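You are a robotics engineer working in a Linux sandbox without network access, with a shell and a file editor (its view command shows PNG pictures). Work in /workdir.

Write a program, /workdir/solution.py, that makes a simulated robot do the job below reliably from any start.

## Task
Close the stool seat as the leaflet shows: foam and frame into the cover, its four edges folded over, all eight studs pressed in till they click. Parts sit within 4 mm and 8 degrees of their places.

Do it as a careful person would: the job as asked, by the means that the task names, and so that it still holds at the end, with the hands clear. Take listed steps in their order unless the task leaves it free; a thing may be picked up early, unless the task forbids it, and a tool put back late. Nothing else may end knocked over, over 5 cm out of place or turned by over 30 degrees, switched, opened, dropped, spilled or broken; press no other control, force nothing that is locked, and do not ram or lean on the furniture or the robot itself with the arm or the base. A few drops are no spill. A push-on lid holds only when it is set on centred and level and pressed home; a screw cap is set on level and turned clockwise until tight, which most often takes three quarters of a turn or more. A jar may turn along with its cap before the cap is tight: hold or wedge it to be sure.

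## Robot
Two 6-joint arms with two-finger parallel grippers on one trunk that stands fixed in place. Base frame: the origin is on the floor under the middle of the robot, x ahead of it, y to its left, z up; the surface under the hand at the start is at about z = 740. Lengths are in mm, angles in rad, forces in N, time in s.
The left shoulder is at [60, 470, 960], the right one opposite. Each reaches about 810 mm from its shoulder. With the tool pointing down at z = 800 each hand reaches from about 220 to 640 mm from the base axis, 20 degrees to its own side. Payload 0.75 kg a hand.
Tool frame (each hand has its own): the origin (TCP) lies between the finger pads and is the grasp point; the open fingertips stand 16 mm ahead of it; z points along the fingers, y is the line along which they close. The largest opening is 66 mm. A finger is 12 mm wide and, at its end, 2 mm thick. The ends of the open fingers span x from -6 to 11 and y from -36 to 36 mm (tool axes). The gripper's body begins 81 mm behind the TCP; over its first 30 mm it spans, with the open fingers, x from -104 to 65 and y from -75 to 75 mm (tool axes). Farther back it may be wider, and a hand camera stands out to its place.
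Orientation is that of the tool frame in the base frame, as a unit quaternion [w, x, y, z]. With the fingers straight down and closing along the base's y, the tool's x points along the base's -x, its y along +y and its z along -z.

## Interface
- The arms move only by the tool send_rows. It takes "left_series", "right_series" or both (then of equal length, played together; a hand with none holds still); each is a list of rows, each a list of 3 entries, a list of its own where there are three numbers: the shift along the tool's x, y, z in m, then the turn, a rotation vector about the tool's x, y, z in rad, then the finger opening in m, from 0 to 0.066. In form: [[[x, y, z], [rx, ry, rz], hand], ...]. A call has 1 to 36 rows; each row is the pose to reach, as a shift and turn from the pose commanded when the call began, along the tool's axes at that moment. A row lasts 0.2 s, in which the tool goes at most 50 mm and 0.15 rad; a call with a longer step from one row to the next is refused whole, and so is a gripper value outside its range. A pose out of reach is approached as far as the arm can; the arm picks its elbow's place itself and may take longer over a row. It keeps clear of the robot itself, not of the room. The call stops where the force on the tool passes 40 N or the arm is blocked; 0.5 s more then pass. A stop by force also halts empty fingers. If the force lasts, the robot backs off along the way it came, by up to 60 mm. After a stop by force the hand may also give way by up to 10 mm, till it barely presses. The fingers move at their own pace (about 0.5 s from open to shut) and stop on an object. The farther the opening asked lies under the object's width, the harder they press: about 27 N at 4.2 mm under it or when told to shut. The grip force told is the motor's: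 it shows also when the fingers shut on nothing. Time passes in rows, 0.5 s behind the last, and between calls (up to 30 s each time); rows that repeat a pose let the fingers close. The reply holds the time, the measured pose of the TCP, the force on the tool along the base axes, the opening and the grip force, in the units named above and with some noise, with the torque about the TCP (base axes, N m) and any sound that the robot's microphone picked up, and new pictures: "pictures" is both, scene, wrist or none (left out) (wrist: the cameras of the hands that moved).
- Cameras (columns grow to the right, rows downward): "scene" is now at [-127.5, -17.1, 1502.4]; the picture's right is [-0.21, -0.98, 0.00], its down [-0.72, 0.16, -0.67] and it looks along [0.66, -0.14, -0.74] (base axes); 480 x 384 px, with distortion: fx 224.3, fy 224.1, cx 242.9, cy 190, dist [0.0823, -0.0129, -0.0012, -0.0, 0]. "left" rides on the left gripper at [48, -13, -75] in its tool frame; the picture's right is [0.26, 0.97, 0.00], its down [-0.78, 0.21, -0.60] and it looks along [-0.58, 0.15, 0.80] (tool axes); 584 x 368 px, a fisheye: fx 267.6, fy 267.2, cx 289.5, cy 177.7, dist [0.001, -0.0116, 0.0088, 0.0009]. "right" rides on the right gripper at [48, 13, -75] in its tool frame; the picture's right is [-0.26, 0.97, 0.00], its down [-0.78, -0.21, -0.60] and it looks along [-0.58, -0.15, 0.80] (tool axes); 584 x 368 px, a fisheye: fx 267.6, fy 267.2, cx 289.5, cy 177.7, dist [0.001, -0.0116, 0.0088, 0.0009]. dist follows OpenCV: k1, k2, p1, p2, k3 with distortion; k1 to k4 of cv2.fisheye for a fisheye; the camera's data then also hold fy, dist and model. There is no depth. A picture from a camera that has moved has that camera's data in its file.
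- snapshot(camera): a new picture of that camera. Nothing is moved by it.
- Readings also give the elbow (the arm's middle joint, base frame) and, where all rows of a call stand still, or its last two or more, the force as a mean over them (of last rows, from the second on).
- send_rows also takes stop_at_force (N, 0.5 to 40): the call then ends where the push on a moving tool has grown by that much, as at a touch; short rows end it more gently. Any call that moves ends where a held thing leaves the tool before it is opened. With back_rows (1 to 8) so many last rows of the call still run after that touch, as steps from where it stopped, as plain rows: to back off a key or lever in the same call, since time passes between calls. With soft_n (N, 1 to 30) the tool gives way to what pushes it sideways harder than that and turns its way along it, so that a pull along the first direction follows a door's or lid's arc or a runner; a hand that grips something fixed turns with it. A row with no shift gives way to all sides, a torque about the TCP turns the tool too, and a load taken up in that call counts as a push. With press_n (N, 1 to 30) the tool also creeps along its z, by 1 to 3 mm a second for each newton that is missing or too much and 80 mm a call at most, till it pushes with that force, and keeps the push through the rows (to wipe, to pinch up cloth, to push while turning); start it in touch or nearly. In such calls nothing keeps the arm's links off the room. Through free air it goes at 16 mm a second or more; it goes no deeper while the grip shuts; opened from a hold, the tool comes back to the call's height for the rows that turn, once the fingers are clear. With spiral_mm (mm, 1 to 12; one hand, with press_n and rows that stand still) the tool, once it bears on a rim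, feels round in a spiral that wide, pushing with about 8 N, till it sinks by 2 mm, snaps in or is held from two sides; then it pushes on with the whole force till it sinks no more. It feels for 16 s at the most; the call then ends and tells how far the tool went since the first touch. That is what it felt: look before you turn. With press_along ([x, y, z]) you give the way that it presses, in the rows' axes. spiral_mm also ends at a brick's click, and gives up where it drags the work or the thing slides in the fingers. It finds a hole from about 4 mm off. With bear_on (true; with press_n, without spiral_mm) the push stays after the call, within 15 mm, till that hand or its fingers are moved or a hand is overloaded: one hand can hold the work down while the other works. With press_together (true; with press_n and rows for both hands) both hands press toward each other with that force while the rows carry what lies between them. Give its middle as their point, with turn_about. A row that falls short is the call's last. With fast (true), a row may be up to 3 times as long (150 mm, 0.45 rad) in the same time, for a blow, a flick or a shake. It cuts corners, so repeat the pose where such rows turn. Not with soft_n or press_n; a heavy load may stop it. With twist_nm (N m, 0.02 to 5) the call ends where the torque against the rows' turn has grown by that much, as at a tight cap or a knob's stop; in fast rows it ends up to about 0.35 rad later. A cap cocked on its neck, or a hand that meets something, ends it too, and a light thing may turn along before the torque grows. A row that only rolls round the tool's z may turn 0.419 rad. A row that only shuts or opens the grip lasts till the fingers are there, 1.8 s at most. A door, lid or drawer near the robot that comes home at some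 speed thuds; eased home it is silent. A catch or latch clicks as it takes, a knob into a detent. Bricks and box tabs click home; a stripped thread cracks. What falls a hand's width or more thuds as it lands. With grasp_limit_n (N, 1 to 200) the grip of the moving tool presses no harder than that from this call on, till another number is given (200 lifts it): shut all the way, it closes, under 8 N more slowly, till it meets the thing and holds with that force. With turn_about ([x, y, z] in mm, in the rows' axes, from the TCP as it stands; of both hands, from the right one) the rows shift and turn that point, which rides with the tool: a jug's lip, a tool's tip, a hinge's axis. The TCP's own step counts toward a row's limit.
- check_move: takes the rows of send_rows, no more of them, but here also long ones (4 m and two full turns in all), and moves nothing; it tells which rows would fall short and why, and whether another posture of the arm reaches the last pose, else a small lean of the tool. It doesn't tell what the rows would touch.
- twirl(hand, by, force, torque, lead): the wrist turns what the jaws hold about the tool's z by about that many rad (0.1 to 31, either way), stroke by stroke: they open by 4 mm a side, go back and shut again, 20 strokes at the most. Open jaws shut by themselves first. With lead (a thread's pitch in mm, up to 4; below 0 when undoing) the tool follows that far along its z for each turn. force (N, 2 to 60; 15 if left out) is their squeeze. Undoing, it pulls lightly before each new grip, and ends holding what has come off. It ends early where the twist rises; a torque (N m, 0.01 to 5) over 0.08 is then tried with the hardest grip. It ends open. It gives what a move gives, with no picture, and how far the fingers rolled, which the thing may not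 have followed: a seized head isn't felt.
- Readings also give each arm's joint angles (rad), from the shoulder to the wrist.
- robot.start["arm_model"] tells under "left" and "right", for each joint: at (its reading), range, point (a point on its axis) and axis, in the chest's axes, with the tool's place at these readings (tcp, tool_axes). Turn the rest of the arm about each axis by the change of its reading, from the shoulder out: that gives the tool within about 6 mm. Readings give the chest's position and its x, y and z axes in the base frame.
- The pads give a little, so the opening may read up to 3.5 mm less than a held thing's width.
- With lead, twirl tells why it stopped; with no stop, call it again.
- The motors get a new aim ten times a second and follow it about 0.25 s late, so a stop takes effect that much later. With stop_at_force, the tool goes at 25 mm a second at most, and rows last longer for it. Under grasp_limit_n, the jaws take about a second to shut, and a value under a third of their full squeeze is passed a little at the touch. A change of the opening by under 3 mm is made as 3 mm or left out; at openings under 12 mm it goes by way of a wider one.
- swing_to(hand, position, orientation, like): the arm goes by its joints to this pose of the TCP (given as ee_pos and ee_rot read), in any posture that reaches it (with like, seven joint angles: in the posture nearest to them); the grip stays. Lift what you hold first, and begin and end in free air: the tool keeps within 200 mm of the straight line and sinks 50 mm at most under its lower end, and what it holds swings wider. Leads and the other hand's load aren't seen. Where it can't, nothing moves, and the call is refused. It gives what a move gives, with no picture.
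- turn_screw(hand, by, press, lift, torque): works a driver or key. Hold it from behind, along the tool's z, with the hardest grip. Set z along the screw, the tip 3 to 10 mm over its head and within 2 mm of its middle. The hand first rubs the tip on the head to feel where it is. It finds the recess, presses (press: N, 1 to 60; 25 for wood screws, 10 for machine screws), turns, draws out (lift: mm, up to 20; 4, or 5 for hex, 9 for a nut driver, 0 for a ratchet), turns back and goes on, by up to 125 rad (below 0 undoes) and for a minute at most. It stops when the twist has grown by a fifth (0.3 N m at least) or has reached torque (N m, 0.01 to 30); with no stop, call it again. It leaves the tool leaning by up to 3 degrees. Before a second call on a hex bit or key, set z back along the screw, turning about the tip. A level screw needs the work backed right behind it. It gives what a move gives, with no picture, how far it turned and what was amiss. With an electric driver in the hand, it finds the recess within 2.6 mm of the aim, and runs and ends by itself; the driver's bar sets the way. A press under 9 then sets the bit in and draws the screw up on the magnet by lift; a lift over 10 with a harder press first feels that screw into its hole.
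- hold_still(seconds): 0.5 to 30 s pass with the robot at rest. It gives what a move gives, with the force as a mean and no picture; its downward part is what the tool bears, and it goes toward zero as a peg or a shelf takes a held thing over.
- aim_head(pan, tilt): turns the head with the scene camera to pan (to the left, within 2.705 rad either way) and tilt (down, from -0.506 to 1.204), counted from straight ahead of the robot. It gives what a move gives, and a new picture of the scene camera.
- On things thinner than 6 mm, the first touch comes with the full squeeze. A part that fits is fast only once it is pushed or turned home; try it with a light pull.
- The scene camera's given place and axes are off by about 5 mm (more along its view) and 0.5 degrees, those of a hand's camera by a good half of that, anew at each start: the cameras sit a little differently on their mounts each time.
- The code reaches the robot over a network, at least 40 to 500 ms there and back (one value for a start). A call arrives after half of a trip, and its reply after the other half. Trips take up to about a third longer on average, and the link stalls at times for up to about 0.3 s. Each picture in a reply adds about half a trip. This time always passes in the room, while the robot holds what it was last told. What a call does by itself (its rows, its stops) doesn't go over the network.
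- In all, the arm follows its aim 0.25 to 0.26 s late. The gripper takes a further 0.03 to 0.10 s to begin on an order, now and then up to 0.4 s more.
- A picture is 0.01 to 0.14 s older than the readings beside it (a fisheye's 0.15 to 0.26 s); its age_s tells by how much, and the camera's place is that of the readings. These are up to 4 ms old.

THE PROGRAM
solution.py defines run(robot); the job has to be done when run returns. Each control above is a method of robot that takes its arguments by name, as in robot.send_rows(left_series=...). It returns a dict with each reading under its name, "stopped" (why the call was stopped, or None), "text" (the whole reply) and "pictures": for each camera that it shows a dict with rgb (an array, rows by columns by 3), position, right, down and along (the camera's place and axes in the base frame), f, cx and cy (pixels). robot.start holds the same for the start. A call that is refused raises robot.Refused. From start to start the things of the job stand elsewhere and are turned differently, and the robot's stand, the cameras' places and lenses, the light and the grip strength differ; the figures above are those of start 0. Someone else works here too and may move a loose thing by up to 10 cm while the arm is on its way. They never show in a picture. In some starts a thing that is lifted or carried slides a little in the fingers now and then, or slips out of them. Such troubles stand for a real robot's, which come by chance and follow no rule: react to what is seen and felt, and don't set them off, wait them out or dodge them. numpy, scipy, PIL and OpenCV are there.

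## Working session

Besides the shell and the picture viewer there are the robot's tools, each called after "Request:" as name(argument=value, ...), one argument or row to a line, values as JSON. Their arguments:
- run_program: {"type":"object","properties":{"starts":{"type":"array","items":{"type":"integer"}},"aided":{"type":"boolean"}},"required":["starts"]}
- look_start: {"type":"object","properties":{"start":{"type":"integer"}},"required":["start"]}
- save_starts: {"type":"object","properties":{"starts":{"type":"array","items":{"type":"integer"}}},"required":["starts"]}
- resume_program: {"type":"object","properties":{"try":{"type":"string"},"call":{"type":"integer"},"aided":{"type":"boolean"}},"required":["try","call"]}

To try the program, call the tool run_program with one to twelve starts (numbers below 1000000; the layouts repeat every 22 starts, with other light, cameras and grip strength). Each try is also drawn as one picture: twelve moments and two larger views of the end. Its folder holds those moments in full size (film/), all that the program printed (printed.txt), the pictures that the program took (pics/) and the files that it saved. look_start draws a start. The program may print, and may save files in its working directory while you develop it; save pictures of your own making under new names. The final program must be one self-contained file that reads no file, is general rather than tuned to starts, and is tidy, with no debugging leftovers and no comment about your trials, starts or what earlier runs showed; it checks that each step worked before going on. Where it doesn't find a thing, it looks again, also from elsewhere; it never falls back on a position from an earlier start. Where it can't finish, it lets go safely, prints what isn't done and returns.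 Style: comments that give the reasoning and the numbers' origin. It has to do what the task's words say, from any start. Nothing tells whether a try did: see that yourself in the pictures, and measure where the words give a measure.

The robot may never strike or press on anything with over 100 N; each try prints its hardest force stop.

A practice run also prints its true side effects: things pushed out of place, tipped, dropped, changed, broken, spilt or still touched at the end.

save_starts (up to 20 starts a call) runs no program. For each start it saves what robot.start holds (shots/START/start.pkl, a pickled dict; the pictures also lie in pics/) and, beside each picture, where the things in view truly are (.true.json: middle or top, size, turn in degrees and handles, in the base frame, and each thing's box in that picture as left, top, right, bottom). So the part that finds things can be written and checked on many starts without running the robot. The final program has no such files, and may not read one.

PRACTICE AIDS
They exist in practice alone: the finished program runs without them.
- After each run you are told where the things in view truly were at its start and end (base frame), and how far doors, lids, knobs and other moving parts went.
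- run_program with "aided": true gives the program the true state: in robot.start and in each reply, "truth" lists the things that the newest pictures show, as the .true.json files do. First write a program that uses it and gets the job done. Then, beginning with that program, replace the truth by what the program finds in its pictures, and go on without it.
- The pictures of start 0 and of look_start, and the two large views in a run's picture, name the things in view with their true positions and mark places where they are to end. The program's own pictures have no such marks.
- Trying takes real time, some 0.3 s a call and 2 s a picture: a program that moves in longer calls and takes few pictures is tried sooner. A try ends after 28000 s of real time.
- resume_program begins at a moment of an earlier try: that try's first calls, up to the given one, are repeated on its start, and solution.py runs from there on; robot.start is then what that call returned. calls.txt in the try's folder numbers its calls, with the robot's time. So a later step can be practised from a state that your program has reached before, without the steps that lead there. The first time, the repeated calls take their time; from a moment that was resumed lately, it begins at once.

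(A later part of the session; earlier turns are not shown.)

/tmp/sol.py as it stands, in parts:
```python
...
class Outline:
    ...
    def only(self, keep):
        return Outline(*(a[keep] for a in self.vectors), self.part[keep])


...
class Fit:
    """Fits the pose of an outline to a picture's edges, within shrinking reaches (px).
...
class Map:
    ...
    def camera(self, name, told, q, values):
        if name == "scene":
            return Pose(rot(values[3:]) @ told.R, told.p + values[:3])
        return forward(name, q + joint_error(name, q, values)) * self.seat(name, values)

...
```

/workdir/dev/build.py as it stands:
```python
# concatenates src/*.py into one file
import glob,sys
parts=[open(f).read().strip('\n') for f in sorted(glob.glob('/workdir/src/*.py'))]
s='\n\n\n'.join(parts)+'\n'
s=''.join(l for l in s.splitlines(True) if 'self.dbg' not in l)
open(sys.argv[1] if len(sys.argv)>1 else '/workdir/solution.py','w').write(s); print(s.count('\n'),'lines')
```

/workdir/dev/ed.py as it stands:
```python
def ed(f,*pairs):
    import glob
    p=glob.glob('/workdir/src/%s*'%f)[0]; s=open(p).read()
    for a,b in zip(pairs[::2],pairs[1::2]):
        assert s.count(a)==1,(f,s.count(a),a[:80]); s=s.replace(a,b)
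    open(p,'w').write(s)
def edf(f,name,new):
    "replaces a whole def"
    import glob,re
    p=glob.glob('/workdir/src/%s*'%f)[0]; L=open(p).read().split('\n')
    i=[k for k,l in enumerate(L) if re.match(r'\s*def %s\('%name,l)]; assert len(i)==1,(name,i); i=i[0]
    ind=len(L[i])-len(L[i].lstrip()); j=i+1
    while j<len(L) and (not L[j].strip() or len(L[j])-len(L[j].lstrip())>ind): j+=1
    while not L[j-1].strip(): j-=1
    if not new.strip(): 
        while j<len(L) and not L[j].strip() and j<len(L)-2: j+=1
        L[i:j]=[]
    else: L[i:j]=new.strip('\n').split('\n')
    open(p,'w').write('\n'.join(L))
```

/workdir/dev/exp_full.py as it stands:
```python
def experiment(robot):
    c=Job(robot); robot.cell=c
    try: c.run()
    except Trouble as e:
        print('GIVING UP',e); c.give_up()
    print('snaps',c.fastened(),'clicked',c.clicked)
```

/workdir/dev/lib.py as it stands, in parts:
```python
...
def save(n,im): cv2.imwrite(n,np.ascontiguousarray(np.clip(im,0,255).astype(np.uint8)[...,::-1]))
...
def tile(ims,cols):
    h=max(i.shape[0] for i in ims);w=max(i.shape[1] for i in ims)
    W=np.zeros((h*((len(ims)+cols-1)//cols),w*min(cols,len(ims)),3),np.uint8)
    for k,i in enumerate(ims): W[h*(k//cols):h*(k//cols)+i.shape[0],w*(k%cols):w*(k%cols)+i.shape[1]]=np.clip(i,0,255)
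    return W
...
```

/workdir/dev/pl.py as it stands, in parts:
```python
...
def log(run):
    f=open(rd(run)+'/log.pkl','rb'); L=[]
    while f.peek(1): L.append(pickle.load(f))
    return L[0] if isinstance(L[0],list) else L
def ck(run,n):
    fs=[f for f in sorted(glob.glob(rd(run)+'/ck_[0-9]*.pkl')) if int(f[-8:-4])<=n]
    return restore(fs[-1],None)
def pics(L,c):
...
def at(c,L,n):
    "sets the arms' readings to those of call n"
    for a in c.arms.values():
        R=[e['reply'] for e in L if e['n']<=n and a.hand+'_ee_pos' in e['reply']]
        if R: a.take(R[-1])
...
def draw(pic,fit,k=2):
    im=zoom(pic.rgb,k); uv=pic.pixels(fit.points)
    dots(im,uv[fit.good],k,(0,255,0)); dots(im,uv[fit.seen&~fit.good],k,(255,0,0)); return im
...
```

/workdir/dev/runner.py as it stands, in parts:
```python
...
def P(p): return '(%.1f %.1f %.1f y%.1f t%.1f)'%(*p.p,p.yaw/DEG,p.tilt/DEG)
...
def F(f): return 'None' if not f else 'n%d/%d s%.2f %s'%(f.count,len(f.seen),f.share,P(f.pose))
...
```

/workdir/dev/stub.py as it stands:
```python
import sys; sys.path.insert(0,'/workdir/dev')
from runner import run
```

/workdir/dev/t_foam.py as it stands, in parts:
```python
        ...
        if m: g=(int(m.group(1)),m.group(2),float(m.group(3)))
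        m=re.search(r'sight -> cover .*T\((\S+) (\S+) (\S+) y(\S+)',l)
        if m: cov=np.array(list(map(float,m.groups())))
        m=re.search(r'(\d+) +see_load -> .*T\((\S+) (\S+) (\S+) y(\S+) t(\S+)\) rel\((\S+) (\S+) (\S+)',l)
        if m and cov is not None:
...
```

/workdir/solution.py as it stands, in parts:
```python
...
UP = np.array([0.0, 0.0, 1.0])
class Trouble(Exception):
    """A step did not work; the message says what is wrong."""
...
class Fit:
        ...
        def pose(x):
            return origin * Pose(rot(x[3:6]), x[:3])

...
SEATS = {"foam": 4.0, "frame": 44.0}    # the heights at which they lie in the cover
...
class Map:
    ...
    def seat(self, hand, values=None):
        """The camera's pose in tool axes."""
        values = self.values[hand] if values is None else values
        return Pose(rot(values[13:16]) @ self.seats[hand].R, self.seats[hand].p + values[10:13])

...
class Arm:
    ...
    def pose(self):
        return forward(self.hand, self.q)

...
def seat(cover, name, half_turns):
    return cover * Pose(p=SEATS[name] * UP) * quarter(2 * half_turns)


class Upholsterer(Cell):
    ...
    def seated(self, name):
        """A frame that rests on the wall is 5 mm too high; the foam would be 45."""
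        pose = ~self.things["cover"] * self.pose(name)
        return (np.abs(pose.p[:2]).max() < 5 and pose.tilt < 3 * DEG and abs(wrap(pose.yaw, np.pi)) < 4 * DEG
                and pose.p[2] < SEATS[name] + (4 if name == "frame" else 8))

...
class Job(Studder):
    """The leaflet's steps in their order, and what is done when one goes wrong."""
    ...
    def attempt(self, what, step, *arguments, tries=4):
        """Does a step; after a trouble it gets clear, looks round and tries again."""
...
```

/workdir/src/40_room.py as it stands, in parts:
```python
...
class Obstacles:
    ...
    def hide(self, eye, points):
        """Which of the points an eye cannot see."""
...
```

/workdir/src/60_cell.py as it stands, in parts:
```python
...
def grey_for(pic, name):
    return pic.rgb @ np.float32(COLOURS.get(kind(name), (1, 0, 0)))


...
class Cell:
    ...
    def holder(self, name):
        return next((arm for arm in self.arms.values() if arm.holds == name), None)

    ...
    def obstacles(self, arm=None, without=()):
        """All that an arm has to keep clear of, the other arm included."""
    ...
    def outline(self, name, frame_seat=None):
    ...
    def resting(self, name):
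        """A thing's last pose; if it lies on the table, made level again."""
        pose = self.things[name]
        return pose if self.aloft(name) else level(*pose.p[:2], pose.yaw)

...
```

```bash
cd /workdir && python3 - <<'E'
import sys; sys.path.insert(0,'dev')
from ed import ed, edf
ed('60','''        self.inside = []                # the parts that are in the cover
''','''        self.inside = []                # the parts that are in the cover
        self.allowances = {name: np.zeros(3) for name in SEATS}     # how far off the cover's middle each is aimed
''')
ed('70','''            return seat(self.things["cover"], name, half_turns) * ~arm.held + (height - SEATS[name]) * UP
''','''            place = seat(self.things["cover"], name, half_turns) + self.allowances[name]
            return place * ~arm.held + (height - SEATS[name]) * UP
''','''        if not self.seated(name):
            raise Trouble("the %s has not gone right into the cover" % name)
''','''        if not self.seated(name):       # it lies off towards the wall that it has caught on
            self.allowances[name] -= np.clip((self.pose(name).p - self.things["cover"].p) * [1, 1, 0] / 3, -1, 1)
            raise Trouble("the %s has not gone right into the cover" % name)
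''')
E
cat > dev/exp.py <<'E'
def experiment(robot):
    c=Job(robot); robot.cell=c
    c.attempt("looking round", c.survey)
    k=int(abs(robot.start['left_ee_pos'][0])*10)%4
    way=np.array([(0,-1,0),(1,0,0),(0,1,0),(-1,0,0)][k],float)
    c.allowances['foam']+=5*way; c.allowances['frame']+=4*way[[1,0,2]]
    print('start',c.allowances)
    for name in SEATS:
        c.attempt("putting the %s in"%name, c.put_in, name, tries=6); print(name,c.allowances[name])
E
cp dev/stub.py solution.py
```

```text
(no output)
```

Request:
run_program(
  starts=[251,252,81,60,67,48],
  aided=true,
)

```text
start 251: the program ran to its end; ended at 349 s after 149 calls; force stops 0; side effects: none; picture: runs/089_start251/film.png
truly, at the start (base frame, mm): sewn seat cover middle [395.0, -94.0, 764.0], turned -93.0 degrees; cored foam cushion middle [376.0, 300.0, 760.0], turned 1.0 degrees; webbed stool frame middle [410.0, -427.0, 750.0], turned 1.0 degrees; seat stud middle [601.0, 9.0, 754.0], turned -119.0 degrees; seat stud middle [572.0, 327.0, 762.0], turned 86.0 degrees; seat stud middle [725.0, 311.0, 754.0], turned -6.0 degrees; seat stud middle [654.0, 384.0, 754.0], turned 97.0 degrees; seat stud middle [637.0, -47.0, 754.0], turned -14.0 degrees; seat stud middle [658.0, -346.0, 754.0], turned -41.0 degrees; seat stud middle [584.0, -280.0, 754.0], turned 27.0 degrees; left cover edge middle [402.0, 66.0, 790.0], turned to 132.0 degrees (shut 0.0, open 140.0); front cover edge middle [250.0, -87.0, 790.0], turned to 132.0 degrees (shut 0.0, open 140.0); right cover edge middle [388.0, -254.0, 790.0], turned to 132.0 degrees (shut 0.0, open 140.0); back cover edge middle [540.0, -100.0, 790.0], turned to 132.0 degrees (shut 0.0, open 140.0);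 stud block middle [596.0, -410.0, 752.0], turned -90.0 degrees; stud block middle [596.0, 250.0, 752.0], turned -90.0 degrees
truly, at the end (base frame, mm): sewn seat cover middle [399.0, -16.0, 764.0], turned -90.0 degrees; cored foam cushion middle [401.0, -18.0, 764.0], turned -90.0 degrees; webbed stool frame middle [398.0, -16.0, 794.0], turned 90.0 degrees; seat stud middle [601.0, 9.0, 754.0], turned -119.0 degrees; seat stud middle [725.0, 311.0, 754.0], turned -6.0 degrees; seat stud middle [637.0, -47.0, 754.0], turned -14.0 degrees; seat stud middle [627.0, -284.0, 750.0], turned 26.0 degrees; seat stud middle [584.0, -280.0, 754.0], turned 27.0 degrees; right cover edge middle [399.0, -177.0, 790.0], turned to 132.3 degrees (shut 0.0, open 140.0); stud block middle [596.0, -410.0, 752.0], turned -90.0 degrees; left cover edge middle [398.0, 144.0, 790.0], turned to 132.3 degrees (shut 0.0, open 140.0); notched rail middle [468.0, 735.0, 764.0], turned -90.0 degrees; stud block middle [596.0, 250.0, 752.0], turned -90.0 degrees
truly, parts that move: left cover edge turns from 0 (shut) to 140 (open) degrees: 132 at the start, 132 to 132.3 on the way, 132.3 at the end; front cover edge turns from 0 (shut) to 140 (open) degrees: 132 at the start, 132 to 132.3 on the way, 132.3 at the end; right cover edge turns from 0 (shut) to 140 (open) degrees: 132 at the start, 132 to 132.3 on the way, 132.3 at the end; back cover edge turns from 0 (shut) to 140 (open) degrees: 132 at the start, 132 to 132.4 on the way, 132.4 at the end
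start {'foam': array([ 0., -5.,  0.]), 'frame': array([-4.,  0.,  0.])}
foam [ 0. -5.  0.]
frame [-4.  0.  0.]
calls 149 pics 47 real 335 s cpu 28

start 252: the program ran to its end; ended at 541 s after 250 calls; force stops 0; side effects: none; picture: runs/089_start252/film.png
truly, at the start (base frame, mm): sewn seat cover middle [376.0, -21.0, 764.0], turned -87.0 degrees; cored foam cushion middle [338.0, 346.0, 760.0], turned -5.0 degrees; webbed stool frame middle [338.0, -387.0, 750.0], turned -4.0 degrees; seat stud middle [651.0, 337.0, 754.0], turned -11.0 degrees; seat stud middle [609.0, 374.0, 754.0], turned 74.0 degrees; seat stud middle [493.0, 167.0, 754.0], turned 109.0 degrees; seat stud middle [637.0, 295.0, 754.0], turned 166.0 degrees; seat stud middle [658.0, -322.0, 754.0], turned -25.0 degrees; seat stud middle [579.0, -133.0, 754.0], turned 109.0 degrees; seat stud middle [611.0, -210.0, 754.0], turned 163.0 degrees; left cover edge middle [367.0, 139.0, 790.0], turned to 132.0 degrees (shut 0.0, open 140.0); right cover edge middle [385.0, -182.0, 790.0], turned to 132.0 degrees (shut 0.0, open 140.0); front cover edge middle [231.0, -30.0, 790.0], turned to 132.0 degrees (shut 0.0, open 140.0); back cover edge middle [521.0, -13.0, 790.0], turned to 132.0 degrees (shut 0.0, open 140.0); stud block middle [546.0, -360.0, 752.0], turned -90.0 degrees; stud block middle [546.0, 300.0, 752.0], turned -90.0 degrees
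truly, at the end (base frame, mm): sewn seat cover middle [406.0, -3.0, 764.0], turned -90.0 degrees; cored foam cushion middle [406.0, -5.0, 764.0], turned -90.0 degrees; webbed stool frame middle [405.0, -3.0, 794.0], turned 90.0 degrees; seat stud middle [493.0, 167.0, 754.0], turned 109.0 degrees; seat stud middle [637.0, 295.0, 754.0], turned 166.0 degrees; seat stud middle [658.0, -322.0, 754.0], turned -25.0 degrees; seat stud middle [611.0, -210.0, 754.0], turned 163.0 degrees; stud block middle [546.0, -360.0, 752.0], turned -90.0 degrees; right cover edge middle [407.0, -164.0, 790.0], turned to 132.5 degrees (shut 0.0, open 140.0); left cover edge middle [405.0, 157.0, 790.0], turned to 132.4 degrees (shut 0.0, open 140.0); stud block middle [546.0, 300.0, 752.0], turned -90.0 degrees; notched rail middle [418.0, 785.0, 764.0], turned -90.0 degrees
truly, parts that move: left cover edge turns from 0 (shut) to 140 (open) degrees: 132 at the start, 132 to 132.4 on the way, 132.4 at the end; right cover edge turns from 0 (shut) to 140 (open) degrees: 132 at the start, 132 to 132.5 on the way, 132.5 at the end; front cover edge turns from 0 (shut) to 140 (open) degrees: 132 at the start, 132 to 132.4 on the way, 132.4 at the end; back cover edge turns from 0 (shut) to 140 (open) degrees: 132 at the start, 132 to 132.4 on the way, 132.4 at the end
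start {'foam': array([ 0., -5.,  0.]), 'frame': array([-4.,  0.,  0.])}
putting the foam in: the foam has not gone right into the cover
putting the foam in: the cover is not where it was
putting the foam in: the foam has not gone right into the cover
foam [-1.11 -3.    0.  ]
frame [-4.  0.  0.]
calls 250 pics 67 real 598 s cpu 37

start 81: the program ran to its end; ended at 411 s after 161 calls; force stops 0; side effects: none; picture: runs/089_start81/film.png
truly, at the start (base frame, mm): sewn seat cover middle [376.0, -30.0, 764.0], turned -94.0 degrees; cored foam cushion middle [357.0, 315.0, 760.0], turned 89.0 degrees; webbed stool frame middle [341.0, -367.0, 750.0], turned 6.0 degrees; seat stud middle [593.0, 389.0, 754.0], turned 105.0 degrees; seat stud middle [671.0, 228.0, 754.0], turned 83.0 degrees; seat stud middle [726.0, 245.0, 754.0], turned -38.0 degrees; seat stud middle [519.0, 317.0, 762.0], turned 18.0 degrees; seat stud middle [592.0, -22.0, 754.0], turned 3.0 degrees; seat stud middle [699.0, -440.0, 754.0], turned 5.0 degrees; left cover edge middle [387.0, 130.0, 790.0], turned to 132.0 degrees (shut 0.0, open 140.0); right cover edge middle [364.0, -190.0, 790.0], turned to 132.0 degrees (shut 0.0, open 140.0); front cover edge middle [230.0, -19.0, 790.0], turned to 132.0 degrees (shut 0.0, open 140.0); back cover edge middle [521.0, -40.0, 790.0], turned to 132.0 degrees (shut 0.0, open 140.0); stud block middle [546.0, -360.0, 752.0], turned -90.0 degrees; stud block middle [543.0, 311.0, 752.0], turned -89.0 degrees; leaflet middle [748.0, -98.0, 873.0], turned -85.0 degrees
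truly, at the end (base frame, mm): sewn seat cover middle [406.0, -5.0, 764.0], turned -90.0 degrees; cored foam cushion middle [405.0, -6.0, 764.0], turned -90.0 degrees; webbed stool frame middle [406.0, -6.0, 794.0], turned 90.0 degrees; seat stud middle [593.0, 389.0, 754.0], turned 105.0 degrees; seat stud middle [671.0, 228.0, 754.0], turned 83.0 degrees; seat stud middle [519.0, 317.0, 762.0], turned 18.0 degrees; seat stud middle [592.0, -22.0, 754.0], turned 3.0 degrees; seat stud middle [699.0, -440.0, 754.0], turned 5.0 degrees; seat stud middle [599.0, -124.0, 754.0], turned 7.0 degrees; stud block middle [546.0, -360.0, 752.0], turned -90.0 degrees; stud block middle [543.0, 311.0, 752.0], turned -89.0 degrees; right cover edge middle [407.0, -166.0, 790.0], turned to 132.4 degrees (shut 0.0, open 140.0); left cover edge middle [405.0, 155.0, 790.0], turned to 132.4 degrees (shut 0.0, open 140.0); notched rail middle [418.0, 785.0, 764.0], turned -90.0 degrees
truly, parts that move: left cover edge turns from 0 (shut) to 140 (open) degrees: 132 at the start, 132 to 132.4 on the way, 132.4 at the end; right cover edge turns from 0 (shut) to 140 (open) degrees: 132 at the start, 132 to 132.4 on the way, 132.4 at the end; front cover edge turns from 0 (shut) to 140 (open) degrees: 132 at the start, 132 to 132.4 on the way, 132.4 at the end; back cover edge turns from 0 (shut) to 140 (open) degrees: 132 at the start, 132 to 132.4 on the way, 132.4 at the end
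start {'foam': array([-5.,  0.,  0.]), 'frame': array([ 0., -4.,  0.])}
putting the foam in: the cover is not where it was
foam [-5.  0.  0.]
frame [ 0. -4.  0.]
calls 161 pics 48 real 391 s cpu 28

start 60: the program ran to its end; ended at 531 s after 216 calls; force stops 0; side effects: none; picture: runs/089_start60/film.png
truly, at the start (base frame, mm): sewn seat cover middle [376.0, -111.0, 764.0], turned -96.0 degrees; cored foam cushion middle [393.0, 264.0, 760.0], turned -10.0 degrees; webbed stool frame middle [384.0, -453.0, 750.0], turned 3.0 degrees; seat stud middle [663.0, 185.0, 754.0], turned 111.0 degrees; seat stud middle [605.0, 386.0, 754.0], turned -105.0 degrees; seat stud middle [548.0, 32.0, 754.0], turned 126.0 degrees; seat stud middle [786.0, -364.0, 754.0], turned -153.0 degrees; seat stud middle [648.0, -202.0, 754.0], turned -116.0 degrees; seat stud middle [581.0, -557.0, 754.0], turned 165.0 degrees; seat stud middle [736.0, -413.0, 754.0], turned 89.0 degrees; right cover edge middle [360.0, -271.0, 790.0], turned to 132.1 degrees (shut 0.0, open 140.0); notched rail middle [468.0, 735.0, 764.0], turned -90.0 degrees; back cover edge middle [521.0, -126.0, 790.0], turned to 132.1 degrees (shut 0.0, open 140.0); long cleat middle [403.0, 822.0, 746.0], turned -90.0 degrees; stud block middle [596.0, -410.0, 752.0], turned -90.0 degrees; front cover edge middle [232.0, -96.0, 790.0], turned to 132.1 degrees (shut 0.0, open 140.0)
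truly, at the end (base frame, mm): sewn seat cover middle [403.0, -64.0, 764.0], turned -90.0 degrees; cored foam cushion middle [405.0, -66.0, 764.0], turned 90.0 degrees; webbed stool frame middle [402.0, -62.0, 794.0], turned 90.0 degrees; seat stud middle [663.0, 185.0, 754.0], turned 111.0 degrees; seat stud middle [605.0, 386.0, 754.0], turned -105.0 degrees; seat stud middle [786.0, -364.0, 754.0], turned -153.0 degrees; seat stud middle [648.0, -202.0, 754.0], turned -116.0 degrees; seat stud middle [581.0, -557.0, 754.0], turned 165.0 degrees; seat stud middle [736.0, -413.0, 754.0], turned 89.0 degrees; right cover edge middle [404.0, -224.0, 790.0], turned to 132.5 degrees (shut 0.0, open 140.0); stud block middle [596.0, -410.0, 752.0], turned -90.0 degrees; notched rail middle [468.0, 735.0, 764.0], turned -90.0 degrees; stud block middle [596.0, 250.0, 752.0], turned -90.0 degrees; left cover edge middle [402.0, 97.0, 790.0], turned to 132.5 degrees (shut 0.0, open 140.0); front cover edge middle [258.0, -64.0, 787.0], turned to 140.0 degrees (shut 0.0, open 140.0)
truly, parts that move: right cover edge turns from 0 (shut) to 140 (open) degrees: 132.1 at the start, 132.1 to 132.5 on the way, 132.5 at the end; back cover edge turns from 0 (shut) to 140 (open) degrees: 132.1 at the start, 132.1 to 132.5 on the way, 132.5 at the end; front cover edge turns from 0 (shut) to 140 (open) degrees: 132.1 at the start, 132.1 to 140 on the way, 140 at the end; left cover edge turns from 0 (shut) to 140 (open) degrees: 132.1 at the start, 132.1 to 132.5 on the way, 132.5 at the end
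start {'foam': array([ 0., -5.,  0.]), 'frame': array([-4.,  0.,  0.])}
putting the foam in: the foam has not gone right into the cover
putting the foam in: the foam has not gone right into the cover
putting the foam in: the foam has not gone right into the cover
foam [ 0.08 -2.    0.  ]
frame [-4.  0.  0.]
calls 216 pics 64 real 560 s cpu 35

start 67: the program ran to its end; ended at 336 s after 132 calls; force stops 0; side effects: none; picture: runs/089_start67/film.png
truly, at the start (base frame, mm): sewn seat cover middle [418.0, -10.0, 764.0], turned -86.0 degrees; cored foam cushion middle [391.0, 292.0, 760.0], turned -1.0 degrees; webbed stool frame middle [409.0, -328.0, 750.0], turned -2.0 degrees; seat stud middle [709.0, 429.0, 754.0], turned 121.0 degrees; seat stud middle [667.0, 335.0, 754.0], turned 110.0 degrees; seat stud middle [640.0, 139.0, 754.0], turned 66.0 degrees; seat stud middle [565.0, 259.0, 754.0], turned -17.0 degrees; seat stud middle [610.0, 6.0, 754.0], turned 10.0 degrees; seat stud middle [698.0, -533.0, 754.0], turned -106.0 degrees; seat stud middle [580.0, -196.0, 754.0], turned -95.0 degrees; seat stud middle [713.0, -410.0, 754.0], turned 43.0 degrees; right cover edge middle [428.0, -170.0, 790.0], turned to 132.0 degrees (shut 0.0, open 140.0); notched rail middle [468.0, 785.0, 764.0], turned -90.0 degrees; front cover edge middle [273.0, -19.0, 790.0], turned to 132.0 degrees (shut 0.0, open 140.0); long cleat middle [403.0, 872.0, 746.0], turned -90.0 degrees; stud block middle [596.0, -360.0, 752.0], turned -90.0 degrees
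truly, at the end (base frame, mm): sewn seat cover middle [399.0, -12.0, 764.0], turned -88.0 degrees; cored foam cushion middle [399.0, -13.0, 764.0], turned -88.0 degrees; webbed stool frame middle [400.0, -13.0, 794.0], turned -88.0 degrees; seat stud middle [709.0, 429.0, 754.0], turned 121.0 degrees; seat stud middle [667.0, 335.0, 754.0], turned 110.0 degrees; seat stud middle [640.0, 139.0, 754.0], turned 66.0 degrees; seat stud middle [565.0, 259.0, 754.0], turned -17.0 degrees; seat stud middle [610.0, 6.0, 754.0], turned 10.0 degrees; seat stud middle [698.0, -533.0, 754.0], turned -106.0 degrees; seat stud middle [580.0, -196.0, 754.0], turned -95.0 degrees; seat stud middle [713.0, -410.0, 754.0], turned 43.0 degrees; right cover edge middle [405.0, -172.0, 790.0], turned to 132.3 degrees (shut 0.0, open 140.0); left cover edge middle [393.0, 149.0, 790.0], turned to 132.3 degrees (shut 0.0, open 140.0); stud block middle [596.0, -360.0, 752.0], turned -90.0 degrees; stud block middle [596.0, 300.0, 752.0], turned -90.0 degrees; notched rail middle [468.0, 785.0, 764.0], turned -90.0 degrees
truly, parts that move: right cover edge turns from 0 (shut) to 140 (open) degrees: 132 at the start, 132 to 132.3 on the way, 132.3 at the end; front cover edge turns from 0 (shut) to 140 (open) degrees: 132 at the start, 132 to 132.3 on the way, 132.3 at the end; left cover edge turns from 0 (shut) to 140 (open) degrees: 132 at the start, 132 to 132.3 on the way, 132.3 at the end; back cover edge turns from 0 (shut) to 140 (open) degrees: 132 at the start, 132 to 132.3 on the way, 132.3 at the end
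start {'foam': array([-5.,  0.,  0.]), 'frame': array([ 0., -4.,  0.])}
foam [-5.  0.  0.]
frame [ 0. -4.  0.]
calls 132 pics 47 real 320 s cpu 28

start 48: the program ran to its end; ended at 290 s after 124 calls; force stops 0; side effects: none; picture: runs/089_start48/film.png
truly, at the start (base frame, mm): sewn seat cover middle [393.0, -56.0, 764.0], turned -82.0 degrees; cored foam cushion middle [357.0, 266.0, 760.0], turned -6.0 degrees; webbed stool frame middle [344.0, -467.0, 750.0], turned 174.0 degrees; seat stud middle [710.0, 252.0, 754.0], turned 4.0 degrees; seat stud middle [672.0, 202.0, 754.0], turned -21.0 degrees; seat stud middle [659.0, 417.0, 754.0], turned 165.0 degrees; seat stud middle [745.0, 297.0, 754.0], turned -15.0 degrees; seat stud middle [472.0, -290.0, 754.0], turned -70.0 degrees; seat stud middle [616.0, -396.0, 754.0], turned 83.0 degrees; seat stud middle [580.0, -234.0, 754.0], turned 90.0 degrees; notched rail middle [418.0, 785.0, 764.0], turned -90.0 degrees; right cover edge middle [414.0, -215.0, 790.0], turned to 132.0 degrees (shut 0.0, open 140.0); front cover edge middle [248.0, -76.0, 790.0], turned to 132.0 degrees (shut 0.0, open 140.0); long cleat middle [353.0, 872.0, 746.0], turned -90.0 degrees; back cover edge middle [537.0, -37.0, 790.0], turned to 132.0 degrees (shut 0.0, open 140.0); left cover edge middle [371.0, 103.0, 790.0], turned to 132.0 degrees (shut 0.0, open 140.0)
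truly, at the end (base frame, mm): sewn seat cover middle [409.0, -54.0, 764.0], turned -84.0 degrees; cored foam cushion middle [408.0, -53.0, 762.0], turned -84.0 degrees; webbed stool frame middle [410.0, -57.0, 794.0], turned -84.0 degrees; seat stud middle [659.0, 417.0, 754.0], turned 165.0 degrees; seat stud middle [472.0, -290.0, 754.0], turned -70.0 degrees; seat stud middle [616.0, -396.0, 754.0], turned 83.0 degrees; seat stud middle [580.0, -234.0, 754.0], turned 90.0 degrees; right cover edge middle [427.0, -213.0, 790.0], turned to 132.3 degrees (shut 0.0, open 140.0); stud block middle [546.0, -360.0, 752.0], turned -90.0 degrees; stud block middle [546.0, 300.0, 752.0], turned -90.0 degrees; left cover edge middle [392.0, 106.0, 790.0], turned to 132.3 degrees (shut 0.0, open 140.0); notched rail middle [418.0, 785.0, 764.0], turned -90.0 degrees; front cover edge middle [265.0, -69.0, 790.0], turned to 132.3 degrees (shut 0.0, open 140.0)
truly, parts that move: right cover edge turns from 0 (shut) to 140 (open) degrees: 132 at the start, 132 to 132.3 on the way, 132.3 at the end; front cover edge turns from 0 (shut) to 140 (open) degrees: 132 at the start, 132 to 132.3 on the way, 132.3 at the end; back cover edge turns from 0 (shut) to 140 (open) degrees: 132 at the start, 132 to 132.3 on the way, 132.3 at the end; left cover edge turns from 0 (shut) to 140 (open) degrees: 132 at the start, 132 to 132.3 on the way, 132.3 at the end
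start {'foam': array([-5.,  0.,  0.]), 'frame': array([ 0., -4.,  0.])}
foam [-5.  0.  0.]
frame [ 0. -4.  0.]
calls 124 pics 44 real 299 s cpu 25
```

```bash
cd /workdir && cp dev/solution_084.py solution.py; for r in 251 252 81 60; do echo == $r; grep "put_in\|see_load\|sight -> cover\|locate ->\|heard" runs/089_start$r/trace.txt | awk '/put_in foam/{f=1} /put_in frame/{f=0} f' | sed 's/see_load ->/L/; s/sight -> cover/C/; s/  */ /g' | cut -c1-150 | awk 'NR>2' | head -48; done
```

```text
== 251
 68 C n115/274 s0.88 (396.2 -96.6 740.0 y86.9 t0.2)T(395 -94 764 y-93 t0)
 78 locate -> cover(400.7 -19.7 740.3 y89.6 t0.0)T(401 -16 764 y-90 t0)
 95 C n127/173 s0.98 (403.5 -19.8 738.6 y89.4 t0.1)T(401 -16 764 y-90 t0)
 95 L n57/67 s0.85 (396.5 -23.8 837.7 y-90.6 t1.1)T(396 -21 857 y-90 t1) rel(-4.3 6.8 99.1 y179.9 t1.3) F[ 2.1 -4.1 3. ]
 101 C n148/197 s0.97 (403.1 -19.7 739.0 y89.4 t0.2)T(401 -16 764 y-90 t0)
 101 L n54/64 s0.84 (403.6 -24.2 817.8 y-90.5 t0.3)T(402 -21 838 y-90 t1) rel(-4.6 -0.8 78.8 y-179.9 t0.1) F[-6.3 10.4 -0.1]
 108 C n159/208 s0.98 (403.2 -19.9 738.9 y89.5 t0.3)T(401 -16 764 y-90 t0)
 108 L n51/62 s0.82 (402.5 -24.5 796.0 y-90.4 t0.3)T(401 -22 817 y-90 t1) rel(-4.8 0.5 57.1 y-179.9 t0.1) F[-5.4 9.3 0.8]
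 110 C n185/237 s0.97 (403.3 -19.9 738.8 y89.4 t0.3)T(401 -16 764 y-90 t0)
 110 L n51/59 s0.86 (404.2 -23.9 743.2 y-90.4 t0.4)T(403 -21 764 y-90 t0) rel(-4.0 -1.0 4.3 y-179.9 t0.5) F[-7.1 11.2 7. ]
== 252
 67 C n69/274 s0.93 (379.3 -21.8 738.9 y92.8 t0.4)T(376 -21 764 y-87 t0)
 73 locate -> cover(375.8 0.1 740.3 y90.7 t0.0)T(374 1 764 y-89 t0)
 75 C NoneT(374 1 764 y-89 t0)
 76 C n174/194 s0.90 (375.5 0.1 740.2 y90.8 t0.0)T(374 1 764 y-89 t0)
 85 locate -> cover(403.8 0.3 740.3 y89.6 t0.0)T(403 1 764 y-90 t0)
 99 C n124/174 s0.98 (405.3 1.1 739.4 y89.7 t0.1)T(403 1 764 y-90 t0)
 99 L n65/69 s0.94 (400.5 -0.6 839.1 y90.2 t1.7)T(399 -1 859 y-90 t1) rel(-1.7 4.9 99.6 y0.6 t1.6) F[-8.4 14.2 -0.4]
 105 C n149/199 s0.99 (405.2 0.9 739.7 y89.6 t0.2)T(403 1 764 y-90 t0)
 105 L n62/68 s0.91 (403.1 -3.9 820.1 y89.2 t0.9)T(402 -2 837 y-90 t1) rel(-5.1 2.0 80.4 y-0.5 t0.9) F[-3.9 7.7 0.1]
 115 C n158/208 s0.99 (405.2 1.4 740.3 y89.6 t0.1)T(403 1 764 y-90 t0)
 115 L n61/64 s0.95 (404.7 -3.7 796.3 y90.2 t1.1)T(404 -3 813 y-90 t0) rel(-5.3 0.4 56.0 y0.7 t1.1) F[-7.1 14.1 0.1]
 121 C n158/208 s0.98 (404.7 1.2 739.8 y89.6 t0.1)T(403 1 764 y-90 t0)
 121 L n62/66 s0.94 (405.2 -4.0 797.9 y89.3 t0.9)T(404 -3 815 y-90 t1) rel(-5.4 -0.6 58.0 y-0.3 t0.9) F[-5.2 9.5 0.8]
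 124 C n158/208 s0.98 (404.7 1.4 739.8 y89.6 t0.1)T(403 1 764 y-90 t0)
 124 L n61/65 s0.94 (405.0 -3.2 796.8 y89.7 t0.1)T(405 -2 814 y-90 t0) rel(-4.7 -0.3 57.0 y0.1 t0.1) F[-8.7 13. 1. ]
 126 C n182/236 s0.96 (405.6 1.3 740.0 y89.6 t0.0)T(403 1 764 y-90 t0)
 126 L n62/62 s1.00 (405.9 -4.6 746.9 y89.4 t0.6)T(404 -4 764 y-90 t0) rel(-5.8 -0.4 6.8 y-0.1 t0.7) F[-0.4 -0.7 8.9]
 126 TROUBLE in put_in the foam has not gone right into the cover
 132 locate -> cover(403.8 -0.0 740.3 y89.6 t0.0)T(403 1 764 y-90 t0) frame(337.1 -385.5 740.1 y175.6 t0.0)T(338 -387 750 y-4 t0)
 132 put_in foam
 135 C NoneT(403 1 764 y-90 t0)
 135 TROUBLE in see_load the cover is not where it was
 140 locate -> cover(403.8 0.0 740.3 y89.6 t0.0)T(403 1 764 y-90 t0) frame(337.2 -385.5 740.1 y175.6 t0.0)T(338 -387 750 y-4 t0)
 140 put_in foam
 143 C n75/129 s0.97 (405.3 1.5 739.3 y89.7 t0.5)T(403 1 764 y-90 t0)
 143 L n70/70 s1.00 (405.2 -2.4 838.8 y89.7 t0.2)T(403 -4 859 y-90 t0) rel(-3.7 0.9 99.5 y-0.0 t0.4) F[-7.7 13.8 -0.3]
 148 C n132/192 s0.97 (405.9 1.0 740.2 y89.6 t0.0)T(403 1 764 y-90 t0)
 148 L n67/70 s0.96 (405.0 -2.2 818.2 y89.7 t1.0)T(403 -2 837 y-90 t0) rel(-3.2 0.9 78.0 y0.1 t1.0) F[-7.4 12.1 -0.9]
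 158 C n150/208 s0.98 (405.6 1.5 739.9 y89.6 t0.1)T(403 1 764 y-90 t0)
 158 L n62/68 s0.91 (405.3 -4.7 798.6 y89.3 t0.6)T(404 -3 815 y-90 t1) rel(-6.3 0.3 58.7 y-0.2 t0.5) F[ 1.1 -4.2 2.2]
 162 C n151/208 s0.98 (405.6 1.2 740.0 y89.6 t0.1)T(403 1 764 y-90 t0)
 162 L n62/67 s0.93 (405.4 -2.4 797.3 y89.4 t0.5)T(404 -1 815 y-90 t0) rel(-3.8 0.1 57.3 y-0.2 t0.5) F[ 2.3 -2.7 -6.8]
 164 C n148/208 s0.99 (409.6 -2.8 739.6 y89.8 t0.1)T(407 -3 764 y-90 t0)
 164 L n60/66 s0.91 (412.8 -9.2 766.7 y89.8 t9.3)T(408 -7 784 y-90 t10) rel(-6.4 -3.1 27.2 y0.0 t9.4) F[-17.4 22.5 21.6]
 164 TROUBLE in put_in the foam has not gone right into the cover
 170 locate -> cover(407.7 -4.2 740.1 y89.8 t0.0)T(408 -3 764 y-90 t0) frame(337.2 -385.5 740.1 y175.6 t0.0)T(338 -387 750 y-4 t0)
 170 put_in foam
 173 C n99/174 s0.99 (410.2 -3.3 740.5 y90.0 t0.2)T(408 -3 764 y-90 t0)
 173 L n72/73 s0.99 (407.7 -6.0 838.2 y89.8 t0.1)T(406 -6 858 y-90 t1) rel(-2.6 2.7 97.7 y-0.2 t0.2) F[-10.4 15.7 -1.9]
 182 C n112/199 s1.00 (410.1 -3.1 740.1 y90.0 t0.2)T(408 -3 764 y-90 t0)
 182 L n71/73 s0.97 (409.0 -6.2 819.4 y90.0 t0.2)T(407 -7 839 y-90 t1) rel(-3.2 1.4 79.3 y-0.1 t0.3) F[ 8. -12.5 -3.9]
 192 C n115/208 s1.00 (410.2 -3.2 740.1 y90.0 t0.3)T(408 -3 764 y-90 t0)
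 192 L n68/71 s0.96 (409.5 -7.7 799.1 y90.4 t0.5)T(408 -7 818 y-89 t0) rel(-4.5 1.0 59.0 y0.4 t0.4) F[-9.5 16. -1.2]
 201 C n115/208 s1.00 (410.8 -3.1 740.2 y89.9 t0.2)T(408 -3 764 y-90 t0)
 201 L n67/70 s0.96 (409.0 -6.7 797.8 y89.7 t0.4)T(407 -6 816 y-90 t1) rel(-3.7 1.9 57.6 y-0.2 t0.2) F[-8.4 12.5 -0.1]
 203 C n138/234 s0.97 (410.6 -3.1 739.9 y89.9 t0.1)T(408 -3 764 y-90 t0)
 203 L n61/65 s0.94 (409.7 -6.5 747.2 y89.8 t0.9)T(408 -5 764 y-90 t0) rel(-3.4 0.9 7.3 y-0.0 t0.8) F[ 1.5 -2.8 9. ]
== 81
 58 C n64/274 s0.94 (377.2 -31.5 738.4 y85.4 t0.3)T(376 -30 764 y-94 t0)
 69 locate -> cover(377.5 -7.2 740.3 y87.6 t0.0)T(378 -5 764 y-92 t0)
 71 C NoneT(378 -5 764 y-92 t0)
 72 C n152/197 s0.77 (377.4 -7.1 740.2 y87.5 t0.0)T(378 -5 764 y-92 t0)
 87 locate -> cover(405.3 -8.3 740.3 y90.0 t0.0)T(406 -6 764 y-90 t0)
 108 C NoneT(406 -6 764 y-90 t0)
 108 TROUBLE in see_load the cover is not where it was
 113 locate -> cover(405.3 -8.2 740.3 y90.0 t0.0)T(406 -6 764 y-90 t0) frame(339.6 -368.3 740.3 y5.7 t0.0)T(341 -367 750 y6 t0)
 113 put_in foam
 116 C n96/163 s0.95 (408.0 -6.7 740.5 y89.8 t0.2)T(406 -6 764 y-90 t0)
 116 L n60/66 s0.91 (398.1 -6.5 841.5 y-89.8 t0.9)T(398 -5 862 y-90 t0) rel(0.5 10.2 100.9 y-179.6 t0.7) F[-7.4 13.3 -0.6]
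 123 C n120/208 s0.96 (407.8 -6.7 740.4 y89.8 t0.2)T(406 -6 764 y-90 t0)
 123 L n54/64 s0.84 (402.0 -5.9 819.6 y-90.0 t0.5)T(402 -4 839 y-90 t0) rel(1.0 5.8 79.2 y-179.8 t0.5) F[ 4.9 -9.2 -5.2]
 125 C n124/208 s0.99 (407.9 -7.0 740.3 y89.8 t0.2)T(406 -6 764 y-90 t0)
 125 L n55/62 s0.89 (401.8 -7.0 796.3 y-90.4 t0.3)T(401 -5 815 y-90 t1) rel(0.1 6.0 56.1 y179.8 t0.3) F[ 3.1 -3.7 2.6]
 127 C n155/238 s0.95 (407.7 -7.4 739.8 y89.7 t0.4)T(406 -6 764 y-90 t0)
 127 L n56/62 s0.90 (405.5 -9.2 746.6 y-90.4 t0.8)T(405 -7 766 y-90 t1) rel(-1.8 2.2 6.8 y179.9 t1.1) F[ 0.9 -3.4 5.9]
== 60
 65 C NoneT(376 -111 764 y-96 t0)
 66 C n172/198 s0.87 (368.1 -108.1 740.2 y84.2 t0.0)T(376 -111 764 y-96 t0)
 75 locate -> cover(373.0 -60.3 740.3 y88.5 t0.0)T(381 -63 764 y-91 t0)
 77 C NoneT(381 -63 764 y-91 t0)
 78 C n207/230 s0.90 (372.9 -60.2 740.2 y88.5 t0.0)T(381 -63 764 y-91 t0)
 87 locate -> cover(394.9 -61.0 740.2 y90.2 t0.0)T(404 -64 764 y-90 t0)
 101 C n112/174 s0.97 (394.6 -59.9 739.6 y90.4 t0.3)T(404 -64 764 y-90 t0)
 101 L n65/70 s0.93 (389.7 -65.7 836.1 y-89.7 t1.1)T(400 -68 854 y90 t1) rel(-5.7 5.3 96.4 y179.9 t0.9) F[ 2.5 -6.1 3. ]
 107 C n123/190 s0.91 (394.9 -60.5 739.4 y90.2 t0.4)T(404 -64 764 y-90 t0)
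 107 L n63/69 s0.91 (395.7 -65.5 818.1 y-89.6 t0.2)T(405 -68 836 y90 t1) rel(-5.5 -0.9 78.7 y-179.8 t0.4) F[-2.9 8.4 0.7]
 114 C n130/196 s0.92 (394.1 -60.3 739.4 y90.2 t0.2)T(404 -64 764 y-90 t0)
 114 L n62/69 s0.90 (394.2 -64.7 795.7 y-89.8 t0.3)T(404 -67 815 y90 t1) rel(-4.6 -0.1 56.2 y-180.0 t0.1) F[-1.5 2.4 1.3]
 116 C n171/240 s0.97 (394.2 -60.4 739.5 y90.4 t0.2)T(404 -64 764 y-90 t0)
 116 L n65/72 s0.90 (394.9 -66.8 746.6 y-89.9 t0.6)T(404 -70 766 y90 t1) rel(-6.5 -0.7 7.1 y179.7 t0.6) F[-8.9 19.9 5. ]
 116 TROUBLE in put_in the foam has not gone right into the cover
 122 locate -> cover(394.9 -60.9 740.3 y90.3 t0.0)T(404 -64 764 y-90 t0) frame(377.6 -449.6 740.1 y2.7 t0.0)T(384 -453 750 y3 t0)
 122 put_in foam
 125 C n91/176 s0.97 (394.5 -60.3 740.1 y90.5 t0.1)T(404 -64 764 y-90 t0)
 125 L n69/75 s0.92 (394.2 -63.4 837.8 y-89.4 t0.7)T(404 -67 858 y90 t0) rel(-3.1 0.4 97.7 y-179.9 t0.6) F[-8.5 20.8 -0.1]
 130 C n111/200 s0.97 (394.3 -60.0 739.9 y90.5 t0.3)T(404 -64 764 y-90 t0)
 130 L n68/75 s0.91 (394.0 -64.2 819.3 y-89.2 t0.1)T(403 -67 838 y91 t0) rel(-4.2 0.8 79.4 y-179.7 t0.3) F[-9.5 22. -0.6]
 136 C n117/203 s0.97 (394.1 -60.4 739.7 y90.5 t0.3)T(404 -64 764 y-90 t0)
 136 L n67/75 s0.89 (393.6 -64.5 796.1 y-89.4 t0.4)T(403 -67 815 y90 t0) rel(-4.3 0.8 56.4 y-179.9 t0.1) F[-4. 11.6 0.8]
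 138 C n173/244 s0.97 (394.2 -60.4 739.6 y90.4 t0.2)T(404 -64 764 y-90 t0)
 138 L n66/74 s0.89 (394.1 -66.8 745.1 y-89.8 t0.6)T(404 -70 764 y90 t0) rel(-6.4 0.1 5.4 y179.8 t0.4) F[-5.7 13.3 3.3]
 138 TROUBLE in put_in the foam has not gone right into the cover
 144 locate -> cover(394.9 -60.9 740.3 y90.4 t0.0)T(404 -64 764 y-90 t0) frame(377.6 -449.7 740.1 y2.7 t0.0)T(384 -453 750 y3 t0)
 144 put_in foam
 147 C n88/137 s0.99 (394.4 -60.8 738.7 y90.2 t0.3)T(404 -64 764 y-90 t0)
 147 L n58/66 s0.88 (394.2 -64.8 839.0 y-89.7 t0.9)T(404 -68 859 y90 t1) rel(-4.4 0.4 100.4 y-179.9 t0.8) F[-10. 22.9 -1.5]
 150 C n128/182 s0.96 (394.7 -60.6 739.0 y90.2 t0.2)T(404 -64 764 y-90 t0)
 150 L n59/67 s0.88 (394.0 -64.2 817.9 y-90.2 t0.5)T(403 -67 837 y90 t0) rel(-3.9 0.8 78.8 y179.6 t0.3) F[ 8.5 -23.7 -3.4]
 156 C n157/208 s0.98 (394.2 -60.8 739.0 y90.3 t0.2)T(404 -64 764 y-90 t0)
 156 L n61/67 s0.91 (394.8 -64.4 795.0 y-89.8 t0.4)T(404 -67 815 y90 t0) rel(-3.8 -0.6 56.0 y180.0 t0.3) F[-9.7 20.5 0.6]
 158 C n152/222 s0.93 (394.1 -60.9 739.2 y90.4 t0.2)T(404 -64 764 y-90 t0)
 158 L n59/66 s0.89 (393.1 -67.7 746.0 y-89.9 t1.2)T(403 -70 765 y90 t1) rel(-6.9 1.1 6.8 y179.8 t1.0) F[-3. 6.8 2.8]
 158 TROUBLE in put_in the foam has not gone right into the cover
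 164 locate -> cover(394.9 -60.9 740.3 y90.3 t0.0)T(404 -64 764 y-90 t0) frame(377.6 -449.7 740.1 y2.8 t0.0)T(384 -453 750 y3 t0)
 164 put_in foam
 167 C n64/136 s0.80 (395.0 -60.1 739.1 y90.1 t0.5)T(404 -64 764 y-90 t0)
 167 L n62/71 s0.87 (395.0 -63.6 840.1 y-89.7 t0.6)T(404 -67 858 y90 t1) rel(-3.9 0.7 100.9 y-179.8 t0.4) F[-8.8 22. -1.7]
 175 C n111/185 s0.89 (394.0 -59.7 740.1 y90.3 t0.1)T(404 -64 764 y-90 t0)
 175 L n62/71 s0.87 (394.6 -62.0 817.3 y-89.8 t0.7)T(404 -65 836 y90 t0) rel(-2.4 -0.4 77.2 y179.9 t0.6) F[-8.4 21.3 -0.6]
 179 C n131/208 s0.89 (394.3 -59.5 740.3 y90.4 t0.2)T(404 -64 764 y-90 t0)
 179 L n62/69 s0.90 (394.3 -61.5 796.7 y-89.9 t0.1)T(404 -65 815 y90 t0) rel(-2.0 0.2 56.4 y179.7 t0.2) F[-1.4 2.4 2.4]
 181 C n133/225 s0.90 (394.5 -59.7 739.9 y90.4 t0.2)T(404 -64 764 y-90 t0)
 181 L n62/69 s0.90 (396.2 -63.3 746.3 y-89.5 t0.3)T(406 -66 764 y90 t0) rel(-3.6 -1.7 6.4 y-179.9 t0.4) F[-4.6 6.5 3.9]
```

```bash
cd /workdir/dev && cat > t_cov.py <<'E'
from pl import *
ims=[]
for run,n in ('089_start252',135),('089_start81',108):
    L=log(run); c=ck(run,n+6); at(c,L,n); p=pics(L,c)[n]
    cov=c.resting('cover'); arm=c.holder('foam'); print(run,P(cov),arm and arm.hand)
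    o=c.outline('cover'); grey=grey_for(p,'cover')
    hiding=c.obstacles(c.arms[p.name],('cover','table','studs'))
    shown=o.only(~hiding.hide(p.camera.p,cov(o.points+UP)))
    f=Fit(p,grey,shown,cov,(12,8,5,3,2,2),4.2,[.7,.7,2]); print(len(shown.points),F(f),f.seen.sum(),f.surprise)
    ims.append(draw(p,f,2)[:600,200:1000])
save('/workdir/view/a.png',tile(ims,2))
E
python3 t_cov.py; grep -c "cover is not where" ../runs/0[6-8]*/printed.txt | grep -v ":0"
```

```text
089_start252 (403.8 0.0 740.0 y89.6 t0.0) left
135 n44/135 s1.00 (405.7 1.6 741.1 y89.8 t0.1) 44 1.577348967787996
089_start81 (405.3 -8.2 740.0 y90.0 t0.0) left
147 n69/147 s0.99 (408.0 -6.4 740.2 y89.8 t0.2) 70 6.462377701769356
../runs/064_start48/printed.txt:1
../runs/064_start51/printed.txt:1
../runs/064_start52/printed.txt:1
../runs/089_start252/printed.txt:1
../runs/089_start81/printed.txt:1
```

View /workdir/view/a.png

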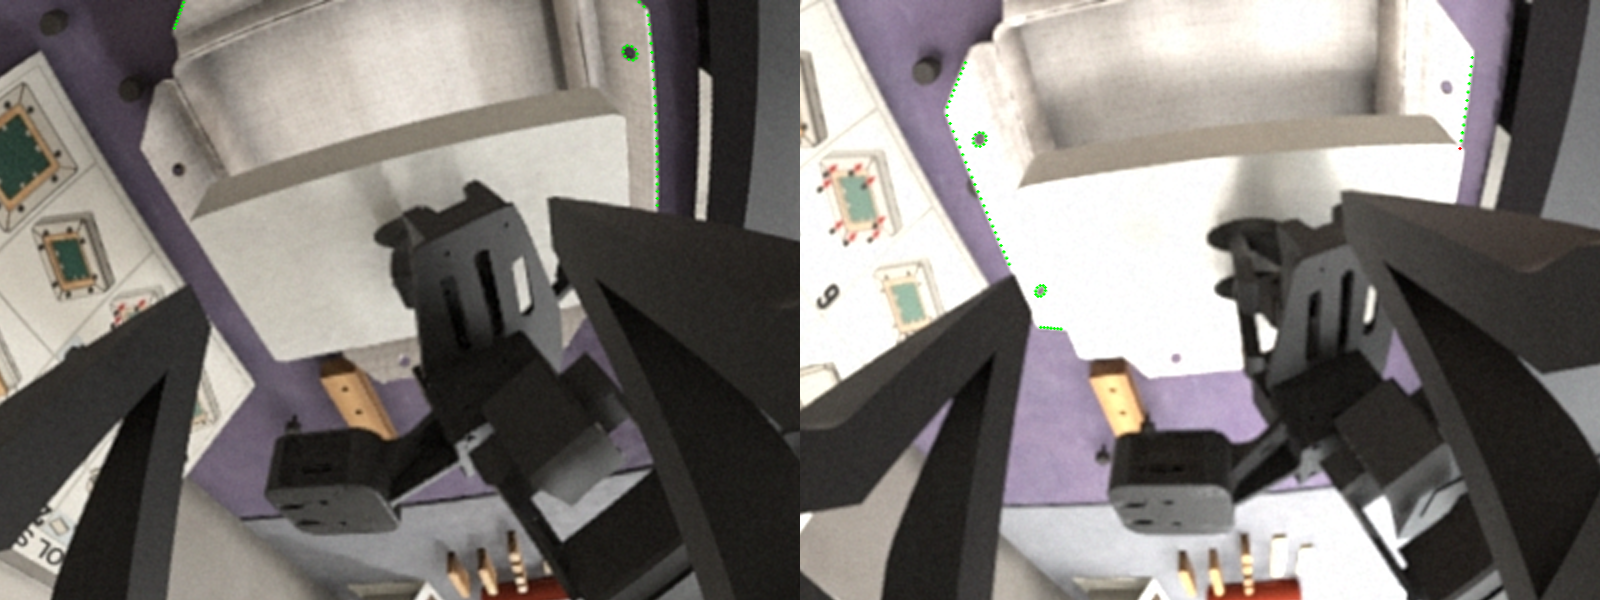

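```bash
cd /workdir && python3 - <<'E'
import sys; sys.path.insert(0,'dev')
from ed import ed, edf
ed('70','(280, 420), 900,','(280, 420), 1800,')
ed('90','self.put_in, name, tries=6)','self.put_in, name, tries=8)')
E
cp dev/exp_full.py dev/exp.py && python3 dev/build.py && awk 'length>120' solution.py; diff solution.py dev/solution_084.py; cp solution.py dev/solution_090.py
```

```text
2547 lines
1069d1068
<         self.allowances = {name: np.zeros(3) for name in SEATS}     # how far off the cover's middle each is aimed
1764c1763
<                    for tool in self.views(watcher, middle, (280, 420), 1800, (-10, 30), 50)]
---
>                    for tool in self.views(watcher, middle, (280, 420), 900, (-10, 30), 50)]
1812,1813c1811
<             place = seat(self.things["cover"], name, half_turns) + self.allowances[name]
<             return place * ~arm.held + (height - SEATS[name]) * UP
---
>             return seat(self.things["cover"], name, half_turns) * ~arm.held + (height - SEATS[name]) * UP
1826,1827c1824
<         if not self.seated(name):       # it lies off towards the wall that it has caught on
<             self.allowances[name] -= np.clip((self.pose(name).p - self.things["cover"].p) * [1, 1, 0] / 3, -1, 1)
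---
>         if not self.seated(name):
2533c2530
<             self.attempt("putting the %s in" % name, self.put_in, name, tries=8)
---
>             self.attempt("putting the %s in" % name, self.put_in, name, tries=6)
```

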